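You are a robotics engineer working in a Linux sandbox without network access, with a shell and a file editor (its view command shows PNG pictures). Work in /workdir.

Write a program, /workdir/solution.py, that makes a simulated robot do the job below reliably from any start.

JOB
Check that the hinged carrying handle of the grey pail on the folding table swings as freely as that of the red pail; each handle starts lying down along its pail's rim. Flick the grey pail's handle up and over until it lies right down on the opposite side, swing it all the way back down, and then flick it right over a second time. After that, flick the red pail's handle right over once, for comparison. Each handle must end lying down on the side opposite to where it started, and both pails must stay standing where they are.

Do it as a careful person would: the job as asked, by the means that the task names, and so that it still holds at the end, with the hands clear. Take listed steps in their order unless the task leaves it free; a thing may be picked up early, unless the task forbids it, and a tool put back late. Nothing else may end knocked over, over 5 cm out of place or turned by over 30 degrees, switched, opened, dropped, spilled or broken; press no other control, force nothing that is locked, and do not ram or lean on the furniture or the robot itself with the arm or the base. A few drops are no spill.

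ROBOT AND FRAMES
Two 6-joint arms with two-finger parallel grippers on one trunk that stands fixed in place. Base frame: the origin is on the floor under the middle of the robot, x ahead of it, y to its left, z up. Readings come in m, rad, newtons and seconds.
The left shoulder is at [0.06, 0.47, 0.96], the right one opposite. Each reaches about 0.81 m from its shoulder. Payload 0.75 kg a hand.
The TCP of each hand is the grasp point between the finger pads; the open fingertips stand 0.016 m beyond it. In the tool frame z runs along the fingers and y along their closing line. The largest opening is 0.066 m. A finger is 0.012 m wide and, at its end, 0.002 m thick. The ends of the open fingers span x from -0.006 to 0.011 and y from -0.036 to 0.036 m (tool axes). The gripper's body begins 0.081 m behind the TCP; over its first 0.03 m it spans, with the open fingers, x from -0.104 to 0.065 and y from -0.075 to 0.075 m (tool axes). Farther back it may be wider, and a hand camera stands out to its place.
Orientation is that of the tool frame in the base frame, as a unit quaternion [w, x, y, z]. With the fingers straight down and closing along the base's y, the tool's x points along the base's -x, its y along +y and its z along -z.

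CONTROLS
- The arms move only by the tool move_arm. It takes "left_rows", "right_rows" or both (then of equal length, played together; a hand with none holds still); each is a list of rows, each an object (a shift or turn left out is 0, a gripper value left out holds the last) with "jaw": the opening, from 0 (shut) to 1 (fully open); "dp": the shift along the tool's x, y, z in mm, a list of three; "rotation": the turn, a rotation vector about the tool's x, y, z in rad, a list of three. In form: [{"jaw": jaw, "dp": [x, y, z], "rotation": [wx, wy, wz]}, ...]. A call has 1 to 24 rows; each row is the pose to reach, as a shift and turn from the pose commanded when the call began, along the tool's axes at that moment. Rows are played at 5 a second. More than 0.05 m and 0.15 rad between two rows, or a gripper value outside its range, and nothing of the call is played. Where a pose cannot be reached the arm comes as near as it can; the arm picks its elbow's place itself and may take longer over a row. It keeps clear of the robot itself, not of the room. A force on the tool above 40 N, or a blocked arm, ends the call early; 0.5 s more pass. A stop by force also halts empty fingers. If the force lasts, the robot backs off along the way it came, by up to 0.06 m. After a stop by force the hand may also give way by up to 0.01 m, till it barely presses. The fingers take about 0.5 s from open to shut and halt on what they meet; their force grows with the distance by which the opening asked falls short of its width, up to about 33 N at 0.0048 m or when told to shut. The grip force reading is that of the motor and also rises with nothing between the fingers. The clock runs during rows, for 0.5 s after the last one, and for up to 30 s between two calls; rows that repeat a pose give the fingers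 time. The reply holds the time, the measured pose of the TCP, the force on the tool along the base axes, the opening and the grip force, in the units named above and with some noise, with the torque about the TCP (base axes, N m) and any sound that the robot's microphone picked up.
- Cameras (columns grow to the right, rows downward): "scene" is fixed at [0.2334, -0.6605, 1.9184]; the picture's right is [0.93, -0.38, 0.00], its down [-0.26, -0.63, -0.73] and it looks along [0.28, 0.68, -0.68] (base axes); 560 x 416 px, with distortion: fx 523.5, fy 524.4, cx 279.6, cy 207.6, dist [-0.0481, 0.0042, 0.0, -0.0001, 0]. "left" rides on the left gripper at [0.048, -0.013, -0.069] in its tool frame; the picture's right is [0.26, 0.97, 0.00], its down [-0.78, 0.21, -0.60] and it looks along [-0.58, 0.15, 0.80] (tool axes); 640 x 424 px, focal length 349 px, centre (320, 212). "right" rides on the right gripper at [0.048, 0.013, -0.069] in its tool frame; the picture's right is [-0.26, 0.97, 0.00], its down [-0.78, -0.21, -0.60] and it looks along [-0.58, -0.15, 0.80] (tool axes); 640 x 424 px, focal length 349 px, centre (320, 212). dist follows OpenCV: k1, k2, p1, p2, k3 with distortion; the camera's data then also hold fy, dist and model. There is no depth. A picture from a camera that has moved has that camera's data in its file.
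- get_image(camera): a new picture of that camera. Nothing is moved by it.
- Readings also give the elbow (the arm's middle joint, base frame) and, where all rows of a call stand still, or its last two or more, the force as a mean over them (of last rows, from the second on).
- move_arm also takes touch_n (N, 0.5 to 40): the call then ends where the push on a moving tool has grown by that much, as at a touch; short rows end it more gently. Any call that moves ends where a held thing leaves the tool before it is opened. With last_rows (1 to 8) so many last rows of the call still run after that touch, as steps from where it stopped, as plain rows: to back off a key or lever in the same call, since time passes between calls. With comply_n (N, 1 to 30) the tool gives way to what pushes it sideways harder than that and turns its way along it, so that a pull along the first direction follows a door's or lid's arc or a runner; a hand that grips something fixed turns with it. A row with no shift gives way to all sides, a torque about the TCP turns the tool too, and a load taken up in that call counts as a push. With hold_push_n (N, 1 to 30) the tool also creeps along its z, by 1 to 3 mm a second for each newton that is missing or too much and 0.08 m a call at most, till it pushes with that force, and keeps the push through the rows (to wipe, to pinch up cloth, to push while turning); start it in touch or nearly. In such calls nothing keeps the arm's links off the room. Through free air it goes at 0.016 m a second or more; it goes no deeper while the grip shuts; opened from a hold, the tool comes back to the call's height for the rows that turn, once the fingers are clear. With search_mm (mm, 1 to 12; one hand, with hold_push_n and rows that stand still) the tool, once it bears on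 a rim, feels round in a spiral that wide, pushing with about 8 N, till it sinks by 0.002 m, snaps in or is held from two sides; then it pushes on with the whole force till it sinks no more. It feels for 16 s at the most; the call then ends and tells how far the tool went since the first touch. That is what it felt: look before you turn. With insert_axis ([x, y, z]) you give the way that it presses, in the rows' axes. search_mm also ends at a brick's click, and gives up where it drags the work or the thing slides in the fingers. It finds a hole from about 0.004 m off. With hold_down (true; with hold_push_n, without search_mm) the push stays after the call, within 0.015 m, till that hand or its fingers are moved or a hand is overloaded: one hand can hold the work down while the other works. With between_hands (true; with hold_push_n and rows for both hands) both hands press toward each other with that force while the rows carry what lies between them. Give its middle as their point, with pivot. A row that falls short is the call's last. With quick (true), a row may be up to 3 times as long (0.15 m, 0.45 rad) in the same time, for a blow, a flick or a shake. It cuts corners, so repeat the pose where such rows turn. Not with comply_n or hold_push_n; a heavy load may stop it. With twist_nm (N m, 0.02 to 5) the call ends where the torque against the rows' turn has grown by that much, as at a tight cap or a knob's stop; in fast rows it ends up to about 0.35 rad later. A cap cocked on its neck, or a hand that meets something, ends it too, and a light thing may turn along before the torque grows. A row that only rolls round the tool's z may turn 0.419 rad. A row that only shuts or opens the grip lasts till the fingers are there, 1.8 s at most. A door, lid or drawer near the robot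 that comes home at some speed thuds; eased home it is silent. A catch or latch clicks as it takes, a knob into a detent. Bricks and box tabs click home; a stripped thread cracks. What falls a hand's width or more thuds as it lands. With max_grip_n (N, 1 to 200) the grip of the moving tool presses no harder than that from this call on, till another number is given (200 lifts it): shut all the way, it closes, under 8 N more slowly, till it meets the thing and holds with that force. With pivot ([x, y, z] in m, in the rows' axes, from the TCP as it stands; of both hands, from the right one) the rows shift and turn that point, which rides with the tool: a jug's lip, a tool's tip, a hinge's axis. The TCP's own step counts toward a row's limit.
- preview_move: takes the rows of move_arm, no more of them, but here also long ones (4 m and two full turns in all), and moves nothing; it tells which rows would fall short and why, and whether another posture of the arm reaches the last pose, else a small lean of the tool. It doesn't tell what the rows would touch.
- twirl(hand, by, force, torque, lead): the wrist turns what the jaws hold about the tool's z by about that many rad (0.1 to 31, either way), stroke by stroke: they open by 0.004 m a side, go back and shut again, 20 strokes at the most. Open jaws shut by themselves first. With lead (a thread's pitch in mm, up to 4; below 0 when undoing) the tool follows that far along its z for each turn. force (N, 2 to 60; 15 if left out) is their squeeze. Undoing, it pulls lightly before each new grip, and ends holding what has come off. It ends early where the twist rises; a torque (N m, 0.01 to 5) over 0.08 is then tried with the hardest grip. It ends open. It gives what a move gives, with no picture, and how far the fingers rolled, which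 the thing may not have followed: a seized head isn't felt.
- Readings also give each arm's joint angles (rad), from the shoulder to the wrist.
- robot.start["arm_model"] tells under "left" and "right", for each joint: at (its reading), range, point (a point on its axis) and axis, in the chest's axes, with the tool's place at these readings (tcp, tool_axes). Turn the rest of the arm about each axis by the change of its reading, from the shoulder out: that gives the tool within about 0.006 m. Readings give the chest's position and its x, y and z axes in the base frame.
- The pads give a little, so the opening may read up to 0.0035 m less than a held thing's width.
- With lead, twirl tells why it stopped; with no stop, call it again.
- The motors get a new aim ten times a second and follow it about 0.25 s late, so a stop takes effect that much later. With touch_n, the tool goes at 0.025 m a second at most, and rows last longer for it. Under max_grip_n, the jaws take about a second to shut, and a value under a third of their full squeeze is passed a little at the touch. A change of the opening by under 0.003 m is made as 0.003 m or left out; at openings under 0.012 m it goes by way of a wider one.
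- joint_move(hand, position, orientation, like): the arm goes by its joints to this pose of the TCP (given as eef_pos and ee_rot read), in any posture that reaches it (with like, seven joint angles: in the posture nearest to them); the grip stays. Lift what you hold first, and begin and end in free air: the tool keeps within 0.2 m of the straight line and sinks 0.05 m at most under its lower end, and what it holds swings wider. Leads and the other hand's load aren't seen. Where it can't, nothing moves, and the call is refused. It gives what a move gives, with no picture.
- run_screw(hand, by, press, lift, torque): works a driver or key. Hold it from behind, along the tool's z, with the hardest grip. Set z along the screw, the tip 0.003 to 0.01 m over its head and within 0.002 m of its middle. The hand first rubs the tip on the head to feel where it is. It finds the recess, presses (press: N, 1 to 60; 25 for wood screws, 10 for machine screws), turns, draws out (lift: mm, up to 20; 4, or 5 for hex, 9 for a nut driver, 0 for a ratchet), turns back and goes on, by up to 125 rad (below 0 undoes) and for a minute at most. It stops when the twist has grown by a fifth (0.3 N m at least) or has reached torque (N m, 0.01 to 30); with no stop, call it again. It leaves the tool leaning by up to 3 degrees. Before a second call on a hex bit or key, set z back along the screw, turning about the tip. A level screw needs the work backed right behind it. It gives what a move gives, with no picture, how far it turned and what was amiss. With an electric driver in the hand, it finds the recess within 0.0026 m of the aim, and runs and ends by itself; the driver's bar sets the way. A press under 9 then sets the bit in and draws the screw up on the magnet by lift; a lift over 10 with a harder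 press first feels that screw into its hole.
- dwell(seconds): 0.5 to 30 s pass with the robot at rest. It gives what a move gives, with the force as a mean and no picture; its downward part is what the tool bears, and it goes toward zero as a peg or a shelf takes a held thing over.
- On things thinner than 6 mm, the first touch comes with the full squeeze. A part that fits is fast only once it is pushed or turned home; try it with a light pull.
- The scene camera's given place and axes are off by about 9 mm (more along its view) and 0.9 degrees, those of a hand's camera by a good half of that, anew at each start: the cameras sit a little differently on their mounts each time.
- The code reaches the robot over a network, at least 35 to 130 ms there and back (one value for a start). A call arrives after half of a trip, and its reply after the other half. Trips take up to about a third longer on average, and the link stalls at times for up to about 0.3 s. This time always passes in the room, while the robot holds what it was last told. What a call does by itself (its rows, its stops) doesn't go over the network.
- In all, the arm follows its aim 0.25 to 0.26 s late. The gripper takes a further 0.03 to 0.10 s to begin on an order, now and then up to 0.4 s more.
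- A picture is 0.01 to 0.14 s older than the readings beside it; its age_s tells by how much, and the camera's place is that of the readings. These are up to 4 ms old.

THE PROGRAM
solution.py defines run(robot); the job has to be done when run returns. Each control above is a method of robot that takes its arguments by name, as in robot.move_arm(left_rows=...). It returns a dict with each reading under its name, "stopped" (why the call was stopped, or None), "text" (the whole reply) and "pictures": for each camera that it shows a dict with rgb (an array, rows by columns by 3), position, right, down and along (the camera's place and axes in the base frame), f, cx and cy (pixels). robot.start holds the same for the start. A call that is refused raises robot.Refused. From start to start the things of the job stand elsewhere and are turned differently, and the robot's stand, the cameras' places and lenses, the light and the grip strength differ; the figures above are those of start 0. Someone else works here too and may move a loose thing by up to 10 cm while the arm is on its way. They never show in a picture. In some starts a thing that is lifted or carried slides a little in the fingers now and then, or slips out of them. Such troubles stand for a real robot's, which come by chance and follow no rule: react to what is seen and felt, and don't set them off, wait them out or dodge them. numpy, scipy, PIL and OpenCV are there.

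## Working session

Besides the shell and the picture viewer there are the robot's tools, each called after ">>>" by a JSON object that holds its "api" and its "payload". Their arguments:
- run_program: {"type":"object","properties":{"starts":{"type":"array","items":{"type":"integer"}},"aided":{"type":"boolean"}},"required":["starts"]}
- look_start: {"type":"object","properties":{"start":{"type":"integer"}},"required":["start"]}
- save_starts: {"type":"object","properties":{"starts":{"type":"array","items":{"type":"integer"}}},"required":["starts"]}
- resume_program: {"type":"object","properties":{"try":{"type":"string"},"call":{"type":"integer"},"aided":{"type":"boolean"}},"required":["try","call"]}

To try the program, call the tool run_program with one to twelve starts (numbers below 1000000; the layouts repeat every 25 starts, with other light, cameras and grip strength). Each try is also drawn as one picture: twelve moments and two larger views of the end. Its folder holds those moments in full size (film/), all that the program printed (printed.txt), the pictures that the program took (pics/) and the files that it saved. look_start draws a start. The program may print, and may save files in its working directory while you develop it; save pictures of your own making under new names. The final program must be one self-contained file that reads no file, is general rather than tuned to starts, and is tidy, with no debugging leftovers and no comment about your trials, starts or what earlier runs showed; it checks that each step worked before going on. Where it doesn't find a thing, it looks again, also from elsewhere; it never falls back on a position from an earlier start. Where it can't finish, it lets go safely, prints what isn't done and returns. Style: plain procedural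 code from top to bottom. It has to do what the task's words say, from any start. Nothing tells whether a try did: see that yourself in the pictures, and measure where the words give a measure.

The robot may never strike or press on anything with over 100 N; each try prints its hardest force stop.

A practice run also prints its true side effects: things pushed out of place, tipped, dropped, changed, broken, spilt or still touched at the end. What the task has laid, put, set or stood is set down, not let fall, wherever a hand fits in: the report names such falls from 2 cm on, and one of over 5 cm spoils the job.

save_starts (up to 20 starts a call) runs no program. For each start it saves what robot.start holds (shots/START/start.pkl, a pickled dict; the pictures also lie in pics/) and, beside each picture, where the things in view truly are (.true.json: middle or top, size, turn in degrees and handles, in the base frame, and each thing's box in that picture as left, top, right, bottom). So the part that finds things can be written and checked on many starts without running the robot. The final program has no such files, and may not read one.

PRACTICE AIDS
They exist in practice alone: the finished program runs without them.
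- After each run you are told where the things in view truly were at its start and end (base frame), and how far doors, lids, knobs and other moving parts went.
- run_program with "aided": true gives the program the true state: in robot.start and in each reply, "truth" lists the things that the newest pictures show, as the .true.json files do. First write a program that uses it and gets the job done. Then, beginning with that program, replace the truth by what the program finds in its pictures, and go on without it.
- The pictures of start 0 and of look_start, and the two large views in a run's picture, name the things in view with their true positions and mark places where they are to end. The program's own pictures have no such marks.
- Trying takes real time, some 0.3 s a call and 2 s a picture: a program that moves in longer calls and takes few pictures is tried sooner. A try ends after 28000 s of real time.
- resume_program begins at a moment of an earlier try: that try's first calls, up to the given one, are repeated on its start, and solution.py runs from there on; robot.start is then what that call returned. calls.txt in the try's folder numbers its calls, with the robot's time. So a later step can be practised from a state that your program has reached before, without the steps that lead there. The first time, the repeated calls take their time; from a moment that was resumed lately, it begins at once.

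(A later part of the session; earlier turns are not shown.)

```bash
cd /workdir/dev; cat src/e_job* src/z_dev*; cat build.py
```

```text
# ---------------------------------------------------------------- the job


def park_others(robot, world, arm):
    for other in world['arms']:
        if other is not arm and np.abs(other['q'] - other['home']).max() > 0.1:
            transit(robot, world, other, other['home'] + other['error'], other.get('pail'))


def look(robot, world, arm, target, wishes, pail=None):
    """A picture of target from near one of the wished places; None if the arm can't get there."""
    park_others(robot, world, arm)
    q = look_joints(world, arm, target, wishes, pail)
    if q is None or not transit(robot, world, arm, q, arm.get('pail')):
        return None
    arm['pail'] = pail
    return take_image(robot, arm)


def find_pails(robot, world):
    """Look over the table, from more and more places, till both pails are found."""
    for ahead, aside, height in ((0, 0.12, 0.38), (0, -0.12, 0.45), (0.1, 0.3, 0.45), (-0.1, 0, 0.3)):
        for arm in world['arms']:
            target = WORK_MIDDLE + [ahead, aside * arm['side'], -0.05]
            image = look(robot, world, arm, target, [target + [-0.32, 0.2 * arm['side'], height]])
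            fits = find_places(arm, image, WORK_MIDDLE, (0.27, 0.5, 0.072)) if image else {}
            for pail in world['pails']:
                fit = fits.get(pail['colour'])
                if fit and not pail['found']:
                    pail['pose'][:], pail['found'] = fit['pose'], True
                    add_doubt(world, pail, 0.5)
                    absorb(world, arm, pail, fit)
                    pail['pose'][3] = find_turn(image, fit, np.radians(np.arange(-180, 180, 2)), LYING)['pose'][3]
                    report(world, arm, pail, 'found', fit, LYING)  #DEV
            if all(pail['found'] for pail in world['pails']):
                return True
    return False


def inspect(robot, world, arm, pail):
    """Look at the whole pail from an end of its hinge, to learn its pose and its handle's angle."""
    pail['seen by'] = None
    for swerve, height in np.c_[np.radians([0, 30, -30, 55, -55, 0, 90]), [0.14, 0.2, 0.1, 0.16, 0.22, 0.3, 0.25]]:
        middle, hinge = pail['pose'][:3].copy(), about(Z, pail['pose'][3] + swerve) @ Y
        image = look(robot, world, arm, middle, [middle + end * 0.3 * hinge + height * Z for end in (1, -1)], pail)
        fit = find_places(arm, image, middle, (0.135, 0.135, 0.036)).get(pail['colour']) if image else None
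        if not fit:
            continue
        if pail['turn known']:
            fit = find_turn(image, fit, pail['pose'][3] + np.radians(np.arange(-45, 45, 1.5)), None)
        else:
            fit = find_turn(image, fit, pail['pose'][3] + np.radians(np.arange(-180, 180, 1.5)), LYING)
        angle = handle_angle(image, fit['view'])
        if angle is None or fit['score'] < GOOD_FIT:
            continue
        whole = fit_view(image, lambda eye: pail_edges(eye, angle), fit['view'], loose_spread(fit['view'], 0.002, 0.01, 0.02))
        if not pail['turn known']:
            pail['pose'][3] = fit['pose'][3]
            if fit['lead'] < 4:
                continue
        miss = step_between(camera_view(arm, pail['pose']), whole['view'])
        spread = expected_spread(world, arm, pail) + loose_spread(whole['view'], 0.002, 0.01, 0.02)
        note('inspect chi', miss @ np.linalg.solve(spread, miss))  #DEV
        if miss @ np.linalg.solve(spread, miss) > 30:
            add_doubt(world, pail, [0.1, 0.1, 0.005, 0.5])
        absorb(world, arm, pail, whole)
        pail['angle'], pail['turn known'], pail['seen by'] = angle, True, arm
        report(world, arm, pail, 'inspect', whole, angle)  #DEV
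        if arm['looks'] > 1:
            return True
    return pail['seen by'] is arm


def track(robot, world, arm, pail):
    """Refine the pail's pose from close by. Returns False if it isn't where it should be."""
    image, view, spread = take_image(robot, arm), camera_view(arm, pail['pose']), expected_spread(world, arm, pail)
    fit, elsewhere = (fit_view(image, lambda eye: pail_edges(eye, pail['angle']), view, spread + doubt)
                      for doubt in (0, loose_spread(view, 0.015, 0, 0.05)))
    moved = elsewhere['total'] > fit['total'] + 8 and np.linalg.norm(elsewhere['view'][0] - fit['view'][0]) > 0.006
    there = fit['score'] > pail['least score'] and fit['surprise'] < 40 and not moved
    if there:
        absorb(world, arm, pail, fit)
    else:
        pail['least score'] = max(0.8 * pail['least score'], 0.07)
    report(world, arm, pail, 'track', fit, pail['angle'])  #DEV
    if not there: note('! track', fit['score'], fit['surprise'], elsewhere['total'] - fit['total'], np.linalg.norm(elsewhere['view'][0] - fit['view'][0]))  #DEV
    return there


def from_side(side, angle):
    """The handle's angle as counted from this side, and the other way round."""
    return angle if side > 0 else np.pi - angle


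def wire_height(robot, world, arm, pail, side, way, planned):
    """How high the wire has come beside the lip, seen with the finger under it."""
    image, view = take_image(robot, arm), camera_view(arm, pail['pose'])
    spread = expected_spread(world, arm, pail) + loose_spread(view, 0.003, 0.02, 0.01)
    angles = np.linspace(LYING, planned + wire_angle(way, 0.004), 30)
    fits = [fit_view(image, lambda eye: pail_edges(eye, from_side(side, angle)), view, spread) for angle in angles]
    best = np.argmax([fit['total'] for fit in fits])
    report(world, arm, pail, 'lift', fits[best], from_side(side, angles[best]))  #DEV
    note('heights', np.array([fit['total'] for fit in fits]).round().astype(int).tolist())  #DEV
    return WIRE_RADIUS * np.sin(way['table'][0, 0]) * np.sin(angles[best])


def lead_handle(robot, world, pail, side, way):
    """Slip a finger under the wire and lead it over the top. Returns whether the handle came up."""
    arm, raised = way['arm'], from_side(side, pail['angle'])
    (first, last), beside_lip = swing_range(way, raised), wire_angle(way, 0.024)
    at = {'angle': first, 'back': STAND_OFF}
    world['way'] = way  #DEV

    def joints(angles, backs):
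        return arm_joints(arm, *swing_pose(pail, side, way, angles, backs, pail['reach in']), way['branch'])

    def go(angle, back, rows):
        angles, backs = np.linspace([at['angle'], at['back']], [angle, back], rows + 1)[1:].T
        arrived = follow(robot, arm, joints(angles, backs))
        here = -1 if arrived else nearest_on(arm, joints(angles, backs))
        at.update(angle=angles[here], back=backs[here])
        return arrived

    if not transit(robot, world, arm, joints([first], [STAND_OFF])[0], pail):
        return False
    if not (all(track(robot, world, arm, pail) and go(first, back, 4) for back in (0.04, 0.012, 0))
            and go(raised - wire_angle(way, 0.002), 0, 2) and track(robot, world, arm, pail)):
        go(first, STAND_OFF, 4)
        return False
    if raised < beside_lip:
        moved = go(0.6 * beside_lip, 0, 4) and go(beside_lip, 0, 3)
        height = wire_height(robot, world, arm, pail, side, way, beside_lip)
        note('height', height * 1000)  #DEV
        if height < 0.0145 or not moved:
            caught = height > 0.001
            pail['reach in'] += -0.0015 if caught else 0.0015
            if caught:
                go(first, 0, 5)
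            go(at['angle'], 0.06, 4)
            return False
    for stop in np.radians(STOPS):  #DEV
        if at['angle'] < stop: go(stop, 0, 4); take_image(robot, arm); report(world, arm, pail, 'arc%.0f' % np.degrees(stop), None, None)  #DEV
    go(last, 0, int(np.ceil((last - at['angle']) / 0.1)))
    go(at['angle'], 0.06, 3)
    return True


def swing_over(robot, world, pail):
    """Bring the handle from the side where it lies right down onto the other. Returns whether it lies there."""
    side, pail['reach in'], pail['least score'] = None, 0.0, GOOD_FIT
    for _ in range(8):
        towards = side or (1 if pail['angle'] < np.pi / 2 else -1)
        ways = [plan_swing(world, arm, pail, towards, from_side(towards, pail['angle'])) for arm in world['arms']]
        ways = [w for w in ways if w['arm']['hand'] in HANDS]  #DEV
        way = min(ways, key=lambda way: way['cost'] - 1.5 * (way['arm'] is pail['seen by']))
        arm = way['arm']
        note('PLAN', pail['colour'], towards, arm['hand'], [w['cost'] for w in ways], '[%d%d%d]' % (way['end'], way['finger'], way['branch']), '[%s d%.0f]' % (' '.join('/'.join('%.0f' % v for v in row) for row in np.degrees(way['table'].T)), 100 * drag_on_pail(way['table'], np.linspace(0, 2, 40)).max()))  #DEV
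        if pail['seen by'] is arm:
            if way['cost'] >= 1000:
                return False
            if lead_handle(robot, world, pail, towards, way):
                side = towards
            add_doubt(world, pail, [0.008, 0.008, 0, 0.06])
        if not inspect(robot, world, arm, pail):
            return False
        if side and from_side(side, pail['angle']) > np.radians(176):
            return True
    return False


def run(robot):
    world = new_world(robot)
    grey, red = world['pails']
    steps = [(grey, "flick the grey pail's handle over"), (grey, "swing the grey pail's handle back"),
             (grey, "flick the grey pail's handle over a second time"), (red, "flick the red pail's handle over")]
    steps = steps[FIRST:]  #DEV
    try:
        if find_pails(robot, world):
            while steps and swing_over(robot, world, steps[0][0]):
                print('Done:', steps.pop(0)[1])
        else:
            print('The two pails were not found.')
        park_others(robot, world, None)
    except robot.Refused as refusal:
        print('The robot refused a call:', refusal)
    for _, text in steps:
        print('Not done:', text)


import pickle, traceback
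NAMES = {'grey': 'well pail handle', 'red': 'flush pail handle'}
NOTES, TRUE, FIRST, HANDS = [], {}, 0, 'left right'
def fmt(v):
    if isinstance(v, (float, np.floating)): return '%.3f' % v if abs(v) < 2 else '%.1f' % v
    if isinstance(v, np.ndarray): return np.array2string(v, precision=3, suppress_small=True, max_line_width=300)
    if isinstance(v, (tuple, list)): return '(' + ' '.join(map(fmt, v)) + ')'
    return str(v)
def note(*a): NOTES.append(' '.join(map(fmt, a)))
def report(world, arm, pail, tag, fit, angle):
    pic = [l for l in LOG if l['kind'] == 'pic']; l = pic[-1]
    tr = l['truth'] or []; tr = tr['things'] if isinstance(tr, dict) else tr
    t = next((t for t in tr if t['name'] == NAMES[pail['colour']]), None)
    view = camera_view(arm, pail['pose'])
    l.setdefault('fits', []).append(dict(tag=tag, name=pail['colour'], view=fit and fit['view'], angle=angle, ekf=view, true=t, way={k: v for k, v in world.get('way', {}).items() if k != 'arm'}))
    l['mount'] = arm['mount']
    txt = '#%d %s %s %s' % (len(pic) - 1, pail['colour'], arm['hand'][0], tag)
    if fit: txt += ' s%.2f T%.0f u%.0f a%.1f' % (fit['score'], fit['total'], fit['surprise'], np.degrees(angle))
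    if tag[:3] in ('tra', 'lif', 'arc'):
        for nm, v in (('ekf', view), ('fit', fit and fit['view'])):
            if v is None: continue
            R = v[1] @ arm['mount'][1].T; p = v[0] - R @ arm['mount'][0]
            c = min((p + R @ [x, -world['way']['finger'] * FINGER_FACE, FINGER_END] for x in FINGER_CORNERS), key=np.linalg.norm)
            txt += ' %s r%.1f z%.1f' % (nm, 1e3 * (np.linalg.norm(c) if tag[:3] == 'arc' else np.hypot(*c[:2])), 1e3 * c[2])
        txt += ' drv' + fmt((1e3 * [m for m in LOG if 'err' in m][-1]['err']).round(1))
    else: txt += ' pose %s %.1f err %s' % (fmt(pail['pose'][:3]), np.degrees(pail['pose'][3]), fmt((arm['error'] * 1e3).round()))
    if t: txt += ' | true %.1f %s %.0f' % (90 - t['now'], t['pivot'], (np.degrees(np.arctan2(t['axis'][1], t['axis'][0])) + 90) % 360 - 180)
    NOTES.append(txt)
run0 = run
def run(robot):
    LOG.append(dict(kind='start', start=dict(robot.start)))
    try: run0(robot)
    except Exception: NOTES.append(traceback.format_exc()); print('CRASH')
    pickle.dump(LOG, open('log.pkl', 'wb')); open('notes.txt', 'w').write('\n'.join(NOTES) + '\n')
import sys,re
parts='a_head b_arm c_see c_shape c_cam c_find d_plan e_job'.split()
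src=lambda n:open('/workdir/dev/src/%s.py'%n).read()
s=''.join(map(src,parts))
if sys.argv[1]=='final': s=re.sub(r'\n{4,}','\n\n\n','\n'.join(l for l in s.split('\n') if '#DEV' not in l))
else: s=s.replace('X, Y, Z = np.eye(3)\n','X, Y, Z = np.eye(3)\nLOG = []\nSTOPS = %s\n'%sys.argv[1],1)+src('z_dev')+(sys.argv[2] if len(sys.argv)>2 else '')
open('/workdir/solution.py','w').write(s)
```

```bash
cd /workdir/dev; cat src/c_see.py src/c_shape.py src/c_cam.py
```

```text
# ---------------------------------------------------------------- fitting edges to a picture
# Edges are points with their tangents and lengths. A view is the camera's place and axes in their frame.


def prepare(picture, mask=None):
    rgb = np.asarray(picture['rgb'])
    return {'rgb': rgb, 'log': cv2.GaussianBlur(np.log(rgb.astype(np.float32) + 20), (0, 0), 0.7),
            'f': picture['f'], 'centre': np.array([picture['cx'], picture['cy']]) - 0.5,
            'free': np.ones(rgb.shape[:2], np.float32) if mask is None else mask}


def project(image, view, points):
    seen = (points - view[0]) @ view[1]
    return image['f'] * seen[..., :2] / np.maximum(seen[..., 2:], 0.005) + image['centre']


def pick(plane, pixels):
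    flat = pixels.reshape(len(pixels), -1, 2).astype(np.float32)
    return cv2.remap(plane, flat, None, cv2.INTER_LINEAR).reshape(pixels.shape[:-1] + plane.shape[2:])


def shifted(view, step):
    return view[0] + step[:3], turn(step[3:]) @ view[1]


def step_between(view, other):
    return np.r_[other[0] - view[0], rotvec(other[1] @ view[1].T)]


def spaced_samples(image, view, edges):
    """Visible edge points about 7 px apart: pixels, normals, and how a step of the view shifts them."""
    points, tangents, lengths = edges
    rays = points - view[0]
    planes = np.cross(tangents, rays)
    depth, pixels = np.maximum(rays @ view[1][:, 2], 0.005), project(image, view, points)
    normals = planes @ view[1][:, :2]
    size = np.linalg.norm(normals, axis=1) + 1e-9
    run = lengths * image['f'] * size / depth ** 2 * (depth > 0.03) * (pick(image['free'], pixels) > 0.9)
    keep = np.diff(np.floor(np.cumsum(run) / 7), prepend=0) > 0
    rates = -(image['f'] / depth / size)[:, None] * np.c_[planes, np.cross(rays, planes)]
    return pixels[keep], (normals / size[:, None])[keep], rates[keep]


def colour_slope(change):
    grey = change.mean(-1)
    return np.sqrt(grey ** 2 + 4 * ((change - grey[..., None]) ** 2).sum(-1))


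def edge_profiles(image, pixels, normals, reach):
    """How much the picture looks like a sharp edge at each offset along the normals, from 0 to 1."""
    line = pixels[:, None] + np.arange(-reach - 1, reach + 2)[:, None] * normals[:, None]
    along = normals[:, None, ::-1] * [1, -1]
    colours = np.mean([pick(image['log'], line + k * along) for k in (-2.3, 0, 2.3)], 0)
    free = pick(image['free'], line) > 0.9
    change = (colours[:, 2:] - colours[:, :-2]) / 2 * (free[:, 2:] & free[:, :-2])[..., None]
    linked = (np.linalg.norm(np.diff(pixels, axis=0), axis=1) < 14) & ((normals[1:] * normals[:-1]).sum(1) > 0.9)
    for _ in range(3):
        flow = np.diff(change, axis=0) * linked[:, None, None] / 3
        change[:-1] += flow
        change[1:] -= flow
    slope = np.maximum(change[..., 0], 0) / 3 if image.get('dark') else colour_slope(change)
    return slope / (slope + 0.008 + gaussian_filter1d(slope, 4, axis=1, mode='nearest'))


def search_view(image, edges_from, view, root, start):
    """Random search, coarse to fine, over steps root @ u of the view, where u is a standard normal."""
    here = shifted(view, root @ start)
    pixels, normals, rates = spaced_samples(image, here, edges_from(here[0]))
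    if len(pixels) < 20:
        return start
    rates = rates @ root
    reach = int(min(3 * np.linalg.norm(rates, axis=1).max() + 8, 70))
    profiles = edge_profiles(image, pixels, normals, reach)
    profiles -= gaussian_filter1d(profiles, 4, axis=1, mode='nearest')
    rows, random = np.arange(len(pixels)) * (2 * reach + 1), np.random.default_rng(0)
    tries = np.r_[[start], random.normal(size=(3000, 6))]
    for blur, keep in ((5, 150), (3.5, 100), (2.5, 60), (1.5, 40), (1, 20), (0.7, 1)):
        soft = gaussian_filter1d(maximum_filter1d(profiles, max(2 * int(blur) - 1, 1), axis=1), 0.6 * blur, axis=1)
        soft[:, [0, -1]] = soft.mean()
        offsets = np.clip(np.rint((tries - start) @ rates.T).astype(int) + reach, 0, 2 * reach)
        best = tries[np.argsort(0.3 * (tries ** 2).sum(1) - soft.ravel()[offsets + rows].sum(1))[:keep]]
        scatter = np.linalg.cholesky(np.linalg.inv(4 * rates.T @ rates / len(rates) / blur ** 2 + 2 * np.eye(6)))
        tries = np.r_[best, best[random.integers(keep, size=2500)] + random.normal(size=(2500, 6)) @ scatter.T]
    return best[0]


def nearest_edges(image, view, edges, reach):
    """For each sample the offset and the weight of the best edge within reach, and its rates."""
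    pixels, normals, rates = spaced_samples(image, view, edges)
    if not len(pixels):
        return np.zeros(1), np.zeros(1), np.zeros((1, 6))
    profiles = edge_profiles(image, pixels, normals, reach + 6)[:, 5:-5]
    before, middle, after = profiles[:, :-2], profiles[:, 1:-1], profiles[:, 2:]
    offsets, peak = np.arange(-reach, reach + 1), (middle >= before) & (middle > after)
    best = np.arange(len(pixels)), (peak * middle * np.exp(-(offsets / reach) ** 2)).argmax(1)
    part = (before - after) / 2 / np.minimum(before - 2 * middle + after, -1e-6)
    return (offsets + part.clip(-0.5, 0.5))[best], (peak * np.clip(2.5 * middle - 0.5, 0, 1))[best], rates


def evidence(image, view, edges, slack=1):
    """How much better the edges match where they are than a little aside: a log odds, and the mean."""
    pixels, normals, _ = spaced_samples(image, view, edges)
    if not len(pixels):
        return 0.0, 0.0
    profiles = maximum_filter1d(edge_profiles(image, pixels, normals, 12), 2 * slack + 1, axis=1)
    total = (profiles[:, 12] - profiles[:, np.r_[2:9, 16:23]].mean(1)).sum()
    return total - 0.1 * len(pixels), total / max(len(pixels), 60)


def fit_view(image, edges_from, view, spread):
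    """Refine an expected view with covariance spread; information and pull tell what the picture says of it."""
    root, u = np.linalg.cholesky(spread), np.zeros(6)
    for _ in range(2):
        u = search_view(image, edges_from, view, root, u)
    for reach in (4, 3, 3, 2, 2):
        here = shifted(view, root @ u)
        offsets, strength, rates = nearest_edges(image, here, edges_from(here[0]), reach)
        for _ in range(3):
            weights = strength / (1 + (offsets / (0.4 * reach)) ** 2) / 5
            information = rates.T @ (rates * weights[:, None])
            change = np.linalg.solve(root.T @ information @ root + np.eye(6), root.T @ rates.T @ (weights * offsets) - u)
            u, offsets = u + change, offsets - rates @ root @ change
    here = shifted(view, root @ u)
    total, score = evidence(image, here, edges_from(here[0]))
    return {'view': here, 'information': information, 'pull': rates.T @ (weights * offsets),
            'total': total, 'score': score, 'surprise': u @ u}


def line_edge(start, end, count):
    start, end = np.asarray(start, float), np.asarray(end, float)
    return (start + np.outer((np.arange(count) + 0.5) / count, end - start), np.tile(unit(end - start), (count, 1)),
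            np.full(count, np.linalg.norm(end - start) / count))


def joined(parts):
    return tuple(np.concatenate(column) for column in zip(*parts))


# ---------------------------------------------------------------- the shape of a pail
# A pail has its middle on the hinge axis; its axes are x away from the spout, y along the hinge, z up.
# The handle's angle counts from +x over the top.

LIP_RADIUS, LIP_HEIGHT, LIP_HALF_WIDTH, LIP_HALF_HEIGHT, LIP_LEAN = 0.1156, 0.01255, 0.00385, 0.0076, 0.00085
WALL_RADIUS, WALL_SLOPE, FOOT_HEIGHT = 0.1123, 0.11, -0.2174
WIRE_RADIUS = 0.126
LYING = np.radians(-3)


def wall_radius(height):
    return WALL_RADIUS + WALL_SLOPE * height


def tube_edges(eye, centres, radius):
    tangents = np.gradient(centres, axis=0)
    across = unit(np.cross(tangents, centres - eye)) * radius
    return joined((centres + side * across, unit(tangents), np.linalg.norm(tangents, axis=1)) for side in (1, -1))


def box_edges(eye, low, high, rounding):
    """The edges of an upright box with rounded corners that border a face turned to the eye."""
    corners = np.array([low, high]) + [[rounding], [-rounding]]
    k, a, b = np.array(list(itertools.product(range(3), (1, -1), (1, -1)))).T
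    along, first, second = np.eye(3)[k], a[:, None] * np.eye(3)[k - 1], b[:, None] * np.eye(3)[k - 2]
    half = (corners[1] - corners[0]) / 2
    middle = corners.mean(0) + (first + second) * half
    to_first, to_second = ((face * (eye - middle)).sum(1, keepdims=True) for face in (first, second))
    out = unit(np.where((to_first > 0) & (to_second > 0), first + second, abs(to_second) * first + abs(to_first) * second))
    points = (middle + rounding * out)[:, None] + np.linspace(-0.93, 0.93, 14)[:, None] * (along * half)[:, None]
    lengths = half[k] / 7 * (np.maximum(to_first, to_second)[:, 0] > 0)
    return points.reshape(-1, 3), along.repeat(14, 0), lengths.repeat(14)


def in_sight(eye, edges, slack):
    """The edges, with no length where the wall or the lip is in the way by more than slack."""
    rays = edges[0] - eye
    hidden = np.zeros(len(rays), bool)
    for level, slope, low, high in ((wall_radius(eye[2]), WALL_SLOPE, FOOT_HEIGHT, 0.008), (0.1185, 0, 0.007, 0.019)):
        a = rays[:, 0] ** 2 + rays[:, 1] ** 2 - (slope * rays[:, 2]) ** 2
        b = rays[:, :2] @ eye[:2] - level * slope * rays[:, 2]
        square = b * b - a * (eye[:2] @ eye[:2] - level ** 2)
        for side in (1, -1):
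            part = (side * np.sqrt(np.maximum(square, 0)) - b) / a
            height, behind = eye[2] + part * rays[:, 2], (1 - part) * np.linalg.norm(rays, axis=1)
            hidden |= (square > 0) & (part > 0) & (behind > slack) & (height > low) & (height < high)
    return edges[0], edges[1], edges[2] * ~hidden


def round_edges(eye, spout=0.0073):
    """Outlines of the lip, the wall and the foot."""
    turns = np.linspace(0, 2 * np.pi, 360, endpoint=False)
    outward = np.c_[np.cos(turns), np.sin(turns), 0 * turns]
    ring = outward * (LIP_RADIUS + spout * np.exp(-((turns - np.pi) / 0.255) ** 2))[:, None] + LIP_HEIGHT * Z
    tangents = np.gradient(ring, axis=0)
    across = unit(np.cross(tangents, Z))
    up = (eye[2] - LIP_HEIGHT) / LIP_HALF_HEIGHT
    out = (((eye - ring) * across).sum(1) - LIP_LEAN * up) / LIP_HALF_WIDTH
    level, parts = wall_radius(eye[2]), []
    for side in (1, -1):
        touch = (np.arctan2(up, out) + side * np.arccos(1 / np.maximum(np.hypot(out, up), 1)))[:, None]
        points = ring + across * LIP_HALF_WIDTH * np.cos(touch) + (across * LIP_LEAN + Z * LIP_HALF_HEIGHT) * np.sin(touch)
        shown = (np.hypot(out, up) > 1) & ((np.cos(touch) > -0.3) | (np.sin(touch) > 0))[:, 0]
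        parts.append(in_sight(eye, (points, unit(tangents), np.linalg.norm(tangents, axis=1) * shown), 0.04))
        if np.hypot(*eye[:2]) > level + 0.02:
            flank = about(Z, side * np.arccos(level / np.hypot(*eye[:2]))) @ unit(eye * [1, 1, 0])
            parts.append(line_edge(*(flank * wall_radius(z) + z * Z for z in (FOOT_HEIGHT + 0.01, -0.04)), 90))
    parts.append((outward * wall_radius(FOOT_HEIGHT) + FOOT_HEIGHT * Z, np.cross(Z, outward),
                  0.0015 * (outward @ eye > level + 0.02)))
    return joined(parts)


def fitting_edges(eye):
    """Edges of the two lugs and of the six ribs under the lip."""
    lug = (0.108, -0.0133, -0.016), (0.1224, 0.0133, 0.0128), 0.0015
    rib = (0.107, -0.0012, -0.0404), (0.1187, 0.0012, 0.008), 0.0005
    parts = []
    for degrees, box in [(90, lug), (-90, lug)] + [(60 * k, rib) for k in range(6)]:
        axes = about(Z, np.radians(degrees))
        points, tangents, lengths = box_edges(eye @ axes, *box)
        points[:, 0] = np.maximum(points[:, 0], np.sqrt(wall_radius(points[:, 2]) ** 2 - points[:, 1] ** 2) + 0.0002)
        parts.append((points @ axes.T, tangents @ axes.T, lengths))
    return in_sight(eye, joined(parts), 0.0)


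def handle_edges(eye, angle):
    """Outlines of the wire and of the roller on it."""
    bow = WIRE_RADIUS * np.array([np.cos(angle), 0, np.sin(angle)])
    around, along = np.radians(np.linspace(2, 68, 90))[:, None], np.linspace(-0.039, 0.039, 30)[:, None]
    parts = [tube_edges(eye, np.sin(around) * bow + side * WIRE_RADIUS * np.cos(around) * Y, 0.002) for side in (1, -1)]
    return in_sight(eye, joined(parts + [tube_edges(eye, bow + along * Y, 0.0104 - 0.87 * along ** 2)]), 0.002)


def pail_edges(eye, angle):
    return joined([round_edges(eye), fitting_edges(eye)] + ([] if angle is None else [handle_edges(eye, angle)]))


# ---------------------------------------------------------------- the hand cameras
# The tips of the open fingers, in the tool frame.

FINGER_CORNERS, FINGER_FACE, FINGER_END = (-0.002, 0.0078), 0.033, 0.0163


def finger_outline(side):
    """Corners of one finger's outline as its camera sees it: back, tip, front."""
    far, near = (np.array([x, side * FINGER_FACE, FINGER_END]) for x in FINGER_CORNERS)
    back = near + [0, side * 0.002, 0]
    return np.array([back + 0.075 * np.array([0.211, side * 0.416, -1]), back, near, far,
                     far + 0.12 * np.array([-0.35, side * 0.095, -1])])


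def finger_edges():
    parts = []
    for side in (1, -1):
        outline = finger_outline(side)
        for first, low, high in ((0, 0.6, 0.98), (2, 0.15, 0.85), (3, 0.02, 0.42)):
            span = outline[first + 1] - outline[first]
            points, tangents, lengths = line_edge(outline[first] + low * span, outline[first] + high * span, 50)
            parts.append((points, -side * tangents, lengths * (3 if first == 2 else 1)))
    return parts


def calibrate_camera(arm, pictures):
    """Find how the camera really sits on the hand from the fingers in its pictures."""
    image = prepare(pictures[0])
    image.update(log=np.mean([prepare(picture)['log'] for picture in pictures], 0), dark=True)
    (place, axes), edges = arm['drawn mount'], finger_edges()
    spread = np.diag(np.repeat([0.0045, 0.006], 3) ** 2)
    mounts = [fit_view(image, lambda eye: joined(edges), (place + shift * axes[:, 2], axes), spread)['view']
              for shift in np.linspace(-0.024, 0.024, 7)]
    worst = [min(evidence(image, mount, edge)[0] for edge in edges) for mount in mounts]
    arm['mount'], arm['mount score'] = mounts[np.argmax(worst)], max(worst)
    arm['dbg'] = worst, mounts  #DEV
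    covered = np.zeros(image['free'].shape, np.uint8)
    for side in (1, -1):
        cv2.fillPoly(covered, [project(image, arm['mount'], finger_outline(side)).astype(np.int32)], 1)
    arm['free'] = 1 - cv2.dilate(covered, np.ones((7, 7))).astype(np.float32)
```

```bash
cd /workdir/dev; cat src/c_find.py; cat t17.py sm.py rn.sh ed.py syn.sh; ls /workdir /workdir/runs 2>/dev/null | tail -40
```

```text
# ---------------------------------------------------------------- knowing where things are
# One Kalman filter holds the errors of each arm's joint readings and each pail's x, y, z and turn.

JOINT_DOUBT = np.array([0.018, 0.005, 0.006, 0.04, 0.025, 0.04])
VIEW_NOISE = np.diag(np.repeat([0.0004, 0.003], 3) ** 2)
GOOD_FIT = 0.13


def new_world(robot):
    state = np.zeros(20)
    world = {'state': state, 'spread': np.diag(np.r_[JOINT_DOUBT, JOINT_DOUBT, np.ones(8)] ** 2), 'arms': [], 'pails': []}
    for hand, first in (('left', 0), ('right', 6)):
        arm = dict(new_arm(robot, hand), error=state[first:first + 6], slots=np.arange(first, first + 6), looks=0)
        place, axes = read_pose(robot.start, hand)
        picture = robot.start['pictures'][hand]
        camera = np.c_[picture['right'], picture['down'], picture['along']]
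        arm['drawn mount'] = (picture['position'] - place) @ axes, turn(rotvec(axes.T @ camera))
        arm['pictures'] = [picture]
        calibrate_camera(arm, arm['pictures'])
        world['arms'].append(arm)
    for colour, first in (('grey', 12), ('red', 16)):
        world['pails'].append({'colour': colour, 'pose': state[first:first + 4], 'slots': np.arange(first, first + 4),
                               'found': False, 'turn known': False, 'angle': LYING, 'seen by': None})
    return world


def add_doubt(world, thing, doubt):
    world['spread'][thing['slots'], thing['slots']] += np.square(doubt)


def camera_view(arm, pose):
    """The view of the arm's camera in the frame of a pail with this pose."""
    place, axes = arm_pose(arm, arm['q'] + arm['error'])[:2]
    frame = about(Z, pose[3])
    return (place + axes @ arm['mount'][0] - pose[:3]) @ frame, frame.T @ axes @ arm['mount'][1]


def view_rates(world, arm, pail):
    """How the view of the pail changes with the filter's state."""
    view, rates = camera_view(arm, pail['pose']), np.zeros((6, len(world['state'])))
    for slot in np.r_[arm['slots'], pail['slots']]:
        world['state'][slot] += 1e-6
        rates[:, slot] = step_between(view, camera_view(arm, pail['pose'])) / 1e-6
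        world['state'][slot] -= 1e-6
    return rates


def expected_spread(world, arm, pail):
    rates = view_rates(world, arm, pail)
    return rates @ world['spread'] @ rates.T + VIEW_NOISE


def loose_spread(view, shift, tilt, spin):
    """Covariance of a view where the pail may be shifted, tilted and spun about its middle."""
    rates = np.block([[np.eye(3), np.cross(np.eye(3), view[0]).T], [np.zeros((3, 3)), np.eye(3)]])
    return rates @ np.diag(np.square([shift, shift, shift, tilt, tilt, spin])) @ rates.T


def absorb(world, arm, pail, fit):
    """Update the filter with a fitted view."""
    damping = np.linalg.inv(np.eye(6) + fit['information'] @ VIEW_NOISE)
    information, pull = damping @ fit['information'], damping @ fit['pull']
    before, known = world['state'].copy(), np.linalg.inv(world['spread'])
    for _ in range(4):
        rates, miss = view_rates(world, arm, pail), step_between(camera_view(arm, pail['pose']), fit['view'])
        world['spread'] = np.linalg.inv(known + rates.T @ information @ rates)
        world['state'] += world['spread'] @ (rates.T @ (information @ miss + pull) + known @ (before - world['state']))
    arm['looks'] += 1
    add_doubt(world, arm, 0.0007)
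    add_doubt(world, pail, [0.0003, 0.0003, 0.0003, 0.002])


def take_image(robot, arm):
    reply = robot.get_image(camera=arm['hand'])
    picture = reply['pictures'][arm['hand']]
    LOG.append(dict(kind='pic', hand=arm['hand'], P=picture, q=arm['q'], truth=reply.get('truth')))  #DEV
    if arm['mount score'] < 2 and len(arm['pictures']) < 5:
        arm['pictures'].append(picture)
        calibrate_camera(arm, arm['pictures'])
    return prepare(picture, arm['free'])


def edge_maps(image):
    """For eight directions of the normal, how much of an edge there is around each pixel."""
    down, right = np.gradient(image['log'], axis=(0, 1))
    maps = []
    for angle in np.arange(8) * np.pi / 8:
        slope = colour_slope((np.cos(angle) * right + np.sin(angle) * down).astype(np.float32))
        aside = colour_slope((np.cos(angle) * down - np.sin(angle) * right).astype(np.float32))
        edge = cv2.GaussianBlur(slope / (slope + 0.015 + 2 * aside) * image['free'], (0, 0), 1.2)
        edge = cv2.dilate(edge, np.ones((5, 5)))
        maps.append((cv2.GaussianBlur(edge, (0, 0), 2) - cv2.GaussianBlur(edge, (0, 0), 14)) * image['free'])
    return np.array(maps)


def outline_scores(image, maps, view, places):
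    """How well the picture shows the rim and the flanks of a pail at each place."""
    turns, heights = np.linspace(0, 2 * np.pi, 33), np.linspace(-0.05, -0.2, 8)[:, None]
    lines = [np.c_[LIP_RADIUS * np.cos(turns), LIP_RADIUS * np.sin(turns), np.full(33, 0.019)]]
    toward = (view[0] - places) * [1, 1, 0]
    ratio = np.minimum(wall_radius(view[0][2] - places[:, 2]) / np.linalg.norm(toward, axis=1), 1)[:, None]
    for side in (1, -1):
        flank = ratio * unit(toward) + side * np.sqrt(1 - ratio ** 2) * np.cross(Z, unit(toward))
        lines.append(flank[:, None] * wall_radius(heights) + heights * Z)
    scores = 0
    for line in lines:
        pixels = project(image, view, places[:, None] + line)
        run = np.diff(pixels, axis=1)
        column, row = np.moveaxis(np.rint(pixels[:, 1:] - run / 2).astype(int), -1, 0)
        inside = (column >= 0) & (column < maps.shape[2]) & (row >= 0) & (row < maps.shape[1])
        direction = np.rint(np.arctan2(run[..., 0], -run[..., 1]) * 8 / np.pi).astype(int) % 8
        weights = inside * np.sqrt(np.linalg.norm(run, axis=-1).clip(0, 40))
        scores = scores + (maps[direction, row * inside, column * inside] * weights).sum(1)
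    return scores


def likely_views(image, view, middle, reach):
    """The most likely places of a pail within reach of middle, each with the view from its frame."""
    steps = [np.arange(-r, r + 1e-6, step) for r, step in zip(reach, (0.009, 0.009, 0.018))]
    places = middle + np.stack(np.meshgrid(*steps), -1).reshape(-1, 3)
    rolled = [(view[0], view[1] @ about(Z, roll)) for roll in (0, -0.06, 0.06)]
    maps = edge_maps(image)
    scores = np.array([np.concatenate([outline_scores(image, maps, one, part) for part in np.array_split(places, 8)])
                       for one in rolled])
    rays, likely = unit(places - view[0]), []
    for _ in range(8):
        roll, best = np.unravel_index(scores.argmax(), scores.shape)
        likely.append((places[best], (view[0] - places[best], rolled[roll][1])))
        scores[:, (np.linalg.norm(rays - rays[best], axis=1) < 0.06) & (np.linalg.norm(places - places[best], axis=1) < 0.07)] = -np.inf
    return likely


def colour_in(image, view):
    """The colour of the pail in this view: grey, red or neither."""
    turns = np.linspace(0, 2 * np.pi, 24)
    body = np.concatenate([np.c_[r * np.cos(turns), r * np.sin(turns), np.full(24, z)] for r, z in ((0.1, 0), (0.08, -0.19))])
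    inside = np.zeros(image['free'].shape, np.uint8)
    cv2.fillConvexPoly(inside, cv2.convexHull(project(image, view, body).astype(np.int32)), 1)
    colours = image['log'][(inside > 0) & (image['free'] > 0)]
    if len(colours) < 500:
        return None
    redness = np.median(colours[:, 0] - colours[:, 1])
    colour_in.info = redness, np.median(colours[:, 1] - colours[:, 2]), np.median(colours)  #DEV
    return 'red' if redness > 0.45 else 'grey' if abs(redness) < 0.3 else None


def spun(view, angle):
    frame = about(Z, angle)
    return view[0] @ frame, frame.T @ view[1]


def find_places(arm, image, middle, reach):
    """For each colour, the best fit of a pail's round outline within reach of middle."""
    found = {}
    for place, view in likely_views(image, camera_view(arm, np.zeros(4)), middle, reach):
        fit = fit_view(image, lambda eye: round_edges(eye, 0), view, loose_spread(view, 0.015, 0.04, 0.001))
        colour = colour_in(image, fit['view'])
        note('round', place, colour, fit['total'], fit['score'], getattr(colour_in, 'info', 0))  #DEV
        if fit['score'] > GOOD_FIT and fit['total'] > found.get(colour, {'total': 7})['total']:
            found[colour] = dict(fit, pose=np.r_[place, 0])
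    return found


def find_turn(image, round_fit, turns, angle):
    """The best fit of the whole pail among these turns, with its lead over the best at another turn."""
    totals = np.array([evidence(image, view, pail_edges(view[0], angle), 2)[0]
                       for view in (spun(round_fit['view'], spin) for spin in turns)])
    peaks = np.flatnonzero(totals == maximum_filter1d(totals, 13))
    fits = []
    for spin in turns[peaks[np.argsort(-totals[peaks])[:6]]]:
        view = spun(round_fit['view'], spin)
        fit = fit_view(image, lambda eye: pail_edges(eye, angle), view, loose_spread(view, 0.003, 0.015, 0.03))
        fits.append(dict(fit, pose=np.r_[round_fit['pose'][:3], spin]))
    fits.sort(key=lambda fit: -fit['total'])
    note('turn', [(round(np.degrees(f['pose'][3])), f['total'], f['score']) for f in fits[:3]])  #DEV
    return dict(fits[0], lead=fits[0]['total'] - max([fit['total'] for fit in fits[1:]], default=0))


def handle_angle(image, view):
    """The likeliest angle of the handle, which lies down by itself; None if the handle does not show."""
    angles = np.linspace(LYING, np.pi - LYING, 187)
    totals = np.array([evidence(image, view, handle_edges(view[0], angle))[0] for angle in angles])
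    note('angle', np.degrees(angles[totals.argmax()]), totals.max(), 'ends', totals[:3].max(), totals[-3:].max(), 'mid', totals[12:-12].max())  #DEV
    totals[1:-1] -= 3 + 3 * np.abs(np.cos(angles[1:-1]))
    return angles[totals.argmax()] if totals.max() > 1.5 else None

from lib import *
import re
np.set_printoptions(precision=3,suppress=True,linewidth=200)
L=pickle.load(open('/workdir/runs/023_start38/log.pkl','rb'))
rb=Rb();rb.start=L[0]['start'];arm=new_arm(rb,'right')
mv=[l for l in L if l['kind']=='move' and l['hand']=='right']
def T(q):
    p,A=arm_pose(arm,q)[:2];M=np.eye(4);M[:3,:3]=A;M[:3,3]=p;return M
model=arm['aim'];cmd=T(model);off=np.zeros(6)
for i,l in enumerate(mv):
    r=l['reply'];m=re.search(r'row (\d+)',r['stopped'] or '');k=int(m[1])-1 if m else len(l['rows'])-1
    c=cmd@np.linalg.inv(T(model))@T(l['rows'][k]);cq=arm_joints(arm,c[:3,3],c[:3,:3])
    sag,fr=hold_back(arm,l['q'])
    if i>8 and not m: print(i,'q',l['q'][1:3],'A',l['q']-l['rows'][k]-sag+l['way']*fr,'B',l['q']-cq-sag+l['way']*fr,'way',l['way'][1:3],'sag',sag[1].round(3))
    elif m: print(i,'stop')
    if 'offset' in l: off=l['offset']
    if m: cmd=T(l['q']);model=l['q']-off-sag
    else:
        cmd=c;model=l['rows'][k]
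        if np.abs(l['q']-model)[:3].max()>0.12: model=l['q']-off-sag;print('reset')
import sys,re,glob,os,numpy as np
def summ(d,full):
    if not os.path.exists(d+'/notes.txt'): print(d,'no notes'); return
    L=open(d+'/notes.txt').read().split('\n'); print('==',os.path.basename(d),open(d+'/printed.txt').read().count('Done:'),'done')
    plan=None;cur=None;first={};last={}
    def tr(l):
        m=re.search(r'\| true (\S+) \[(.*?)\] (\S+)',l)
        return m and (float(m[1]),np.array(eval(m[2]))*1e3,float(m[3]))
    for l in L:
        w=l.split()
        if not w: continue
        if w[0]=='PLAN': plan=l
        elif w[0] in('STOP','Traceback','===','!') or 'Error' in l: print('   ',l[:230])
        elif w[0]=='height' and cur: cur['x']+=' h'+w[1]
        elif w[0][0]=='#':
            t=tr(l);c=w[1]
            if t:
                if c in last and not cur and np.hypot(*(t[1]-last[c][1])[:2])>5: print('    moved by other?',w[0],c,(t[1]-last[c][1]).round(),t[2]-last[c][2])
                first.setdefault(c,t); last[c]=t
            if w[3]=='track':
                if not cur: cur=dict(t=t,x='',n=w[0],s=[])
                cur['s'].append(float(w[4][1:])); cur['r']=re.search(r'ekf (r\S+)',l)[1]
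                if float(w[6][1:])>20: cur['x']+=' '+w[6]
            elif w[3]=='lift' and cur: cur['x']+=' %s/%s'%(w[4],re.search(r'fit (r\S+)',l)[1])
            elif w[3][:3]=='arc' and cur and t and cur['t']: cur['x']+=' [%s:%.0f %.0fmm %+.0f]'%(w[3][3:],t[0] if cur['t'][0]<90 else 180-t[0],np.hypot(*(t[1]-cur['t'][1])[:2]),t[2]-cur['t'][2])
            elif w[3]=='inspect':
                est=float(w[7][1:])
                if cur:
                    p=plan.split();way=re.findall(r'\[(.*?)\]',plan)
                    print(' ',cur['n'],p[1],p[2],p[3][0],way[0],' '.join(way[1].replace('.','').split()),'| s%.2f %s%s'%(min(cur['s']),cur['r'],cur['x']),'->a%.0f'%est,'true %.0f d%.0fmm %+.0f'%(t[0],np.hypot(*(t[1]-cur['t'][1])[:2]),t[2]-cur['t'][2]) if t and cur['t'] else '')
                    cur=None
                elif t and abs(est-t[0])>3: print('    angle off',w[0],c,est,t[0])
    print('  total',{c:('%.0fmm %+.0f'%(np.hypot(*(last[c][1]-first[c][1])[:2]),last[c][2]-first[c][2])) for c in first},'pics',max([int(l.split()[0][1:]) for l in L if l[:1]=='#'],default=0))
for a in sys.argv[1:]:
    for d in sorted(glob.glob('/workdir/runs/%s*'%a)): summ(d,0)
#!/bin/bash
grep -E '===|PLAN|arc|lift|inspect s|STOP|Trace|Error|height ' ../runs/$1/notes.txt | sed -E 's/ err \[[^]]*\]//; s/ pose \[[^]]*\]//' | cut -c1-170
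def sub(p,*pairs):
    p='/workdir/dev/src/'+p+'.py'; s=open(p).read()
    for a,b in zip(pairs[::2],pairs[1::2]):
        assert s.count(a)==1,(p,a,s.count(a)); s=s.replace(a,b)
    open(p,'w').write(s)
export OMP_NUM_THREADS=1 OPENBLAS_NUM_THREADS=1; python syn.py 0 $1 $2 > /tmp/s0.txt & python syn.py 1 $1 $2 > /tmp/s1.txt; wait; cat /tmp/s0.txt /tmp/s1.txt | sort -n

/workdir/runs:
003_start0
004_start0
005_start0
006_start0
007_start0
008_start0
009_start0
010_start0
011_start0
014_start0
015_start0
015_start1
015_start3
016_start0
016_start1
016_start29
016_start34
016_start7
017_start0
018_start0
019_start13
019_start3
019_start6
020_start11
020_start12
020_start3
020_start6
021_start1
021_start11
021_start2
021_start4
021_start5
021_start6
022_start13
022_start3
022_start6
023_start13
023_start38
```

```bash
cd /workdir/dev; python t17.py | head -60; grep STOP -A3 ../runs/023_start38/notes.txt | cut -c1-700 | head -30; cat ../runs/023_start38/printed.txt; python sm.py 023
```

```text
9 q [0.59  0.419] A [-0.003 -0.002  0.001  0.002  0.002 -0.   ] B [-0.003 -0.002  0.001  0.002  0.002 -0.   ] way [-1. -1.] sag 0.018
10 q [0.269 0.461] A [ 0.006 -0.001 -0.002 -0.008  0.004  0.007] B [ 0.006 -0.001 -0.002 -0.008  0.004  0.007] way [-1.  1.] sag 0.012
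11 q [0.822 0.62 ] A [ 0.005  0.001 -0.009 -0.002  0.002  0.01 ] B [ 0.005  0.001 -0.009 -0.002  0.002  0.01 ] way [1. 1.] sag 0.021
12 q [0.962 0.695] A [ 0.001  0.002 -0.01   0.001 -0.002  0.009] B [ 0.001  0.002 -0.01   0.001 -0.002  0.009] way [1. 1.] sag 0.023
13 q [1.027 0.581] A [ 0.    -0.002  0.001  0.002 -0.002  0.005] B [ 0.    -0.002  0.001  0.002 -0.002  0.005] way [ 1. -1.] sag 0.024
14 q [1.088 0.463] A [ 0.    -0.005  0.006  0.005 -0.003  0.004] B [ 0.    -0.005  0.006  0.005 -0.003  0.004] way [ 1. -1.] sag 0.025
15 q [1.126 0.385] A [-0.    -0.004  0.001 -0.003 -0.005  0.004] B [-0.    -0.004  0.001 -0.003 -0.005  0.004] way [ 1. -1.] sag 0.025
16 q [1.128 0.413] A [ 0.     0.004 -0.02  -0.009  0.001  0.022] B [ 0.     0.004 -0.02  -0.009  0.001  0.022] way [-1.  1.] sag 0.025
17 q [1.17  0.449] A [-0.001  0.005 -0.011 -0.013 -0.003  0.01 ] B [-0.001  0.005 -0.011 -0.013 -0.003  0.01 ] way [ 1. -1.] sag 0.025
18 q [1.223 0.38 ] A [ 0.     0.01  -0.02  -0.012 -0.007  0.021] B [ 0.     0.01  -0.02  -0.012 -0.007  0.021] way [ 1. -1.] sag 0.025
19 stop
20 stop
21 q [1.263 0.298] A [ 0.     0.027 -0.035 -0.01  -0.008  0.026] B [-0.    -0.003 -0.021  0.006 -0.004  0.013] way [-1.  0.] sag 0.025
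22 stop
23 stop
24 stop
25 stop
26 q [1.041 0.529] A [-0.003  0.043 -0.066 -0.001 -0.004  0.053] B [-0.006  0.01  -0.045  0.016 -0.001  0.032] way [-1.  1.] sag 0.022
27 q [0.756 0.479] A [ 0.003  0.063 -0.087 -0.005  0.04   0.035] B [-0.005  0.018 -0.046  0.012  0.019  0.015] way [-1.  1.] sag 0.02
28 q [0.897 0.054] A [ 0.007  0.144 -0.254  0.019  0.089  0.101] B [-0.005  0.069 -0.151  0.03   0.048  0.055] way [ 1. -1.] sag 0.02
reset
29 q [0.809 0.264] A [-0.001  0.057 -0.043 -0.008  0.015  0.029] B [-0.003  0.045 -0.085  0.016  0.052  0.015] way [-1.  1.] sag 0.02
30 q [0.723 0.491] A [ 0.001  0.044 -0.023 -0.021  0.006  0.026] B [-0.003  0.037 -0.068  0.007  0.046  0.012] way [-1.  1.] sag 0.02
31 q [0.915 0.67 ] A [-0.002  0.036 -0.006 -0.018 -0.007  0.017] B [ 0.004  0.035 -0.065 -0.009  0.033  0.035] way [1. 1.] sag 0.022
32 q [0.983 0.74 ] A [-0.006  0.034 -0.004 -0.01  -0.012  0.009] B [ 0.001  0.024 -0.051 -0.009  0.023  0.031] way [1. 1.] sag 0.023
33 q [1.041 0.62 ] A [-0.008  0.041 -0.012 -0.012 -0.007  0.022] B [-0.     0.025 -0.051 -0.013  0.027  0.04 ] way [ 1. -1.] sag 0.024
34 q [1.078 0.538] A [-0.007  0.042 -0.013 -0.013 -0.011  0.018] B [ 0.002  0.023 -0.047 -0.014  0.022  0.033] way [ 1. -1.] sag 0.024
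35 q [1.093 0.506] A [-0.008  0.036 -0.002 -0.01  -0.012  0.011] B [ 0.001  0.016 -0.033 -0.012  0.021  0.026] way [ 1. -1.] sag 0.025
36 q [1.098 0.494] A [-0.008  0.033  0.002 -0.01  -0.011  0.018] B [ 0.001  0.014 -0.03  -0.011  0.022  0.034] way [ 1. -1.] sag 0.025
37 q [1.127 0.446] A [-0.007  0.045 -0.011 -0.014 -0.013  0.014] B [ 0.002  0.026 -0.045 -0.015  0.017  0.035] way [ 1. -1.] sag 0.025
38 stop
39 q [1.127 0.452] A [-0.007  0.046 -0.001 -0.007 -0.015 -0.001] B [ 0.001 -0.012 -0.004  0.009 -0.003 -0.015] way [ 1. -1.] sag 0.024
40 stop
41 q [1.087 0.536] A [-0.01   0.062 -0.003 -0.008 -0.017  0.009] B [-0.003 -0.005  0.009  0.009 -0.002 -0.006] way [-1.  1.] sag 0.023
42 q [1.106 0.325] A [-0.006  0.076 -0.045 -0.005 -0.017  0.023] B [-0.001 -0.001 -0.014  0.009 -0.002 -0.003] way [-1. -1.] sag 0.022
reset
43 q [1.057 0.388] A [-0.007  0.028  0.018 -0.013 -0.015 -0.006] B [-0.004  0.001  0.017  0.007 -0.006 -0.012] way [-1.  1.] sag 0.022
44 q [0.897 0.58 ] A [-0.005  0.036 -0.003 -0.009 -0.014  0.01 ] B [-0.004  0.009 -0.     0.01  -0.003 -0.   ] way [-1.  1.] sag 0.02
45 q [0.71  0.845] A [-0.003  0.031  0.008 -0.009 -0.019  0.012] B [-0.004  0.004  0.012  0.009 -0.008 -0.002] way [-1.  1.] sag 0.017
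46 q [0.796 0.674] A [-0.001  0.025  0.011 -0.013 -0.017  0.004] B [-0.002  0.002  0.013  0.009 -0.007 -0.008] way [ 1. -1.] sag 0.018
47 q [0.623 0.533] A [ 0.004  0.014  0.022 -0.025 -0.015  0.008] B [-0.009 -0.018  0.044  0.011 -0.021 -0.015] way [-1. -1.] sag 0.018
48 q [0.213 0.988] A [ 0.015  0.028  0.002 -0.021 -0.003  0.029] B [-0.007 -0.005  0.021  0.009 -0.012  0.001] way [-1.  1.] sag 0.011
49 q [-0.129  1.373] A [ 0.022  0.032 -0.002 -0.014  0.01   0.041] B [-0.009 -0.001  0.015  0.01  -0.008  0.005] way [-1.  1.] sag 0.004
STOP stopped in row 10 (right hand): the force on the tool passed its limit at 40 N (the readings are from after the stop); the commanded pose is now the measured one [-0.003  0.074 -0.041 -0.015 -0.015  0.037] 659
right_finger_force: 0.1
right_joint angles: [0.101, 1.068, 0.0, 0.489, 2.075, 1.473, -0.696]
right_elbow: [0.3499, -0.4399, 1.0523]
--
STOP stopped in row 3 (right hand): the force on the tool passed its limit at 40 N (the readings are from after the stop); the commanded pose is now the measured one [-0.001  0.071 -0.024 -0.018 -0.013  0.024] 0.0659
right_finger_force: 0.1
right_joint angles: [0.101, 1.066, 0.0, 0.504, 2.068, 1.477, -0.709]
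right_elbow: [0.35, -0.4399, 1.0531]
--
STOP stopped in row 4 (right hand): the force on the tool passed its limit at 40 N (the readings are from after the stop); the commanded pose is now the measured one [-0.006  0.091 -0.057  0.002 -0.15   0.711] : 0.0659
right_finger_force: 0.0
right_joint angles: [0.101, 1.054, 0.0, 0.518, 2.073, 1.496, -0.77]
right_elbow: [0.3491, -0.44, 1.0558]
--
STOP stopped in row 11 (right hand): the force on the tool passed its limit at 40 N (the readings are from after the stop); the commanded pose is now the measured one [-0.003  0.111 -0.094 -0.01  -0.055  0.235] .0659
right_finger_force: 0.1
right_joint angles: [0.105, 1.073, 0.0, 0.482, 2.063, 1.592, -1.246]
right_elbow: [0.351, -0.4401, 1.051]
--
STOP stopped in row 3 (right hand): the force on the tool passed its limit at 40 N (the readings are from after the stop); the commanded pose is now the measured one [-0.     0.092 -0.048 -0.01  -0.047  0.212] .0659
right_finger_force: 0.1
right_joint angles: [0.105, 1.061, 0.0, 0.517, 2.063, 1.599, -1.264]
right_elbow: [0.349, -0.4399, 1.0551]
--
STOP stopped in row 5 (right hand): the force on the tool passed its limit at 40 N (the readings are from after the stop); the commanded pose is now the measured one [ 0.029  0.292 -0.249  0.257 -0.041  0.652] .0659
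right_finger_force: 0.0
right_joint angles: [0.103, 1.052, 0.0, 0.543, 2.056, 1.628, -1.443]
right_elbow: [0.349, -0.4402, 1.0569]
--
Done: flick the red pail's handle over
== 023_start13 0 done
  total {'grey': '0mm +0', 'red': '0mm +0'} pics 0
== 023_start38 1 done
    STOP stopped in row 10 (right hand): the force on the tool passed its limit at 40 N (the readings are from after the stop); the commanded pose is now the measured one [-0.003  0.074 -0.041 -0.015 -0.015  0.037] 659
    STOP stopped in row 3 (right hand): the force on the tool passed its limit at 40 N (the readings are from after the stop); the commanded pose is now the measured one [-0.001  0.071 -0.024 -0.018 -0.013  0.024] 0.0659
    STOP stopped in row 4 (right hand): the force on the tool passed its limit at 40 N (the readings are from after the stop); the commanded pose is now the measured one [-0.006  0.091 -0.057  0.002 -0.15   0.711] : 0.0659
    STOP stopped in row 11 (right hand): the force on the tool passed its limit at 40 N (the readings are from after the stop); the commanded pose is now the measured one [-0.003  0.111 -0.094 -0.01  -0.055  0.235] .0659
    STOP stopped in row 3 (right hand): the force on the tool passed its limit at 40 N (the readings are from after the stop); the commanded pose is now the measured one [-0.     0.092 -0.048 -0.01  -0.047  0.212] .0659
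    STOP stopped in row 5 (right hand): the force on the tool passed its limit at 40 N (the readings are from after the stop); the commanded pose is now the measured one [ 0.029  0.292 -0.249  0.257 -0.041  0.652] .0659
    STOP None [ 0.009  0.144 -0.247  0.012  0.086  0.098] ef_pos: [0.5554, -0.3076, 1.1935]
  #8 red 1 r -111 27/31/33/40/35 18/17/24/44/107 25/-3/-25/-36/-4 d123 | s0.22 r122.4 s0.27/r120.9 h21.6 [45:34 5mm -3] [70:31 20mm -11] [95:-3 23mm -14] ->a-3 true -3 d23mm -14
    STOP stopped in row 4 (right hand): the force on the tool passed its limit at 40 N (the readings are from after the stop); the commanded pose is now the measured one [-0.01   0.048 -0.007 -0.056 -0.028  0.085] h: 0.0659
    STOP stopped in row 6 (right hand): the force on the tool passed its limit at 40 N (the readings are from after the stop); the commanded pose is now the measured one [-0.017  0.145 -0.08  -0.103 -0.097  0.301] 0.0659
    STOP None [-0.009  0.12  -0.039 -0.009 -0.02   0.025] eef_pos: [0.5784, -0.2252, 1.1999]
  #17 red 1 r -111 43/45/52/52/50 22/17/20/32/45 20/18/6/-2/4 d63 | s0.23 r121.9 s0.26/r120.8 h19.1 [45:36 3mm -1] [70:73 3mm -1] [95:94 3mm -1] ->a183 true 183 d3mm -1
  total {'grey': '0mm +0', 'red': '22mm -15'} pics 25
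```

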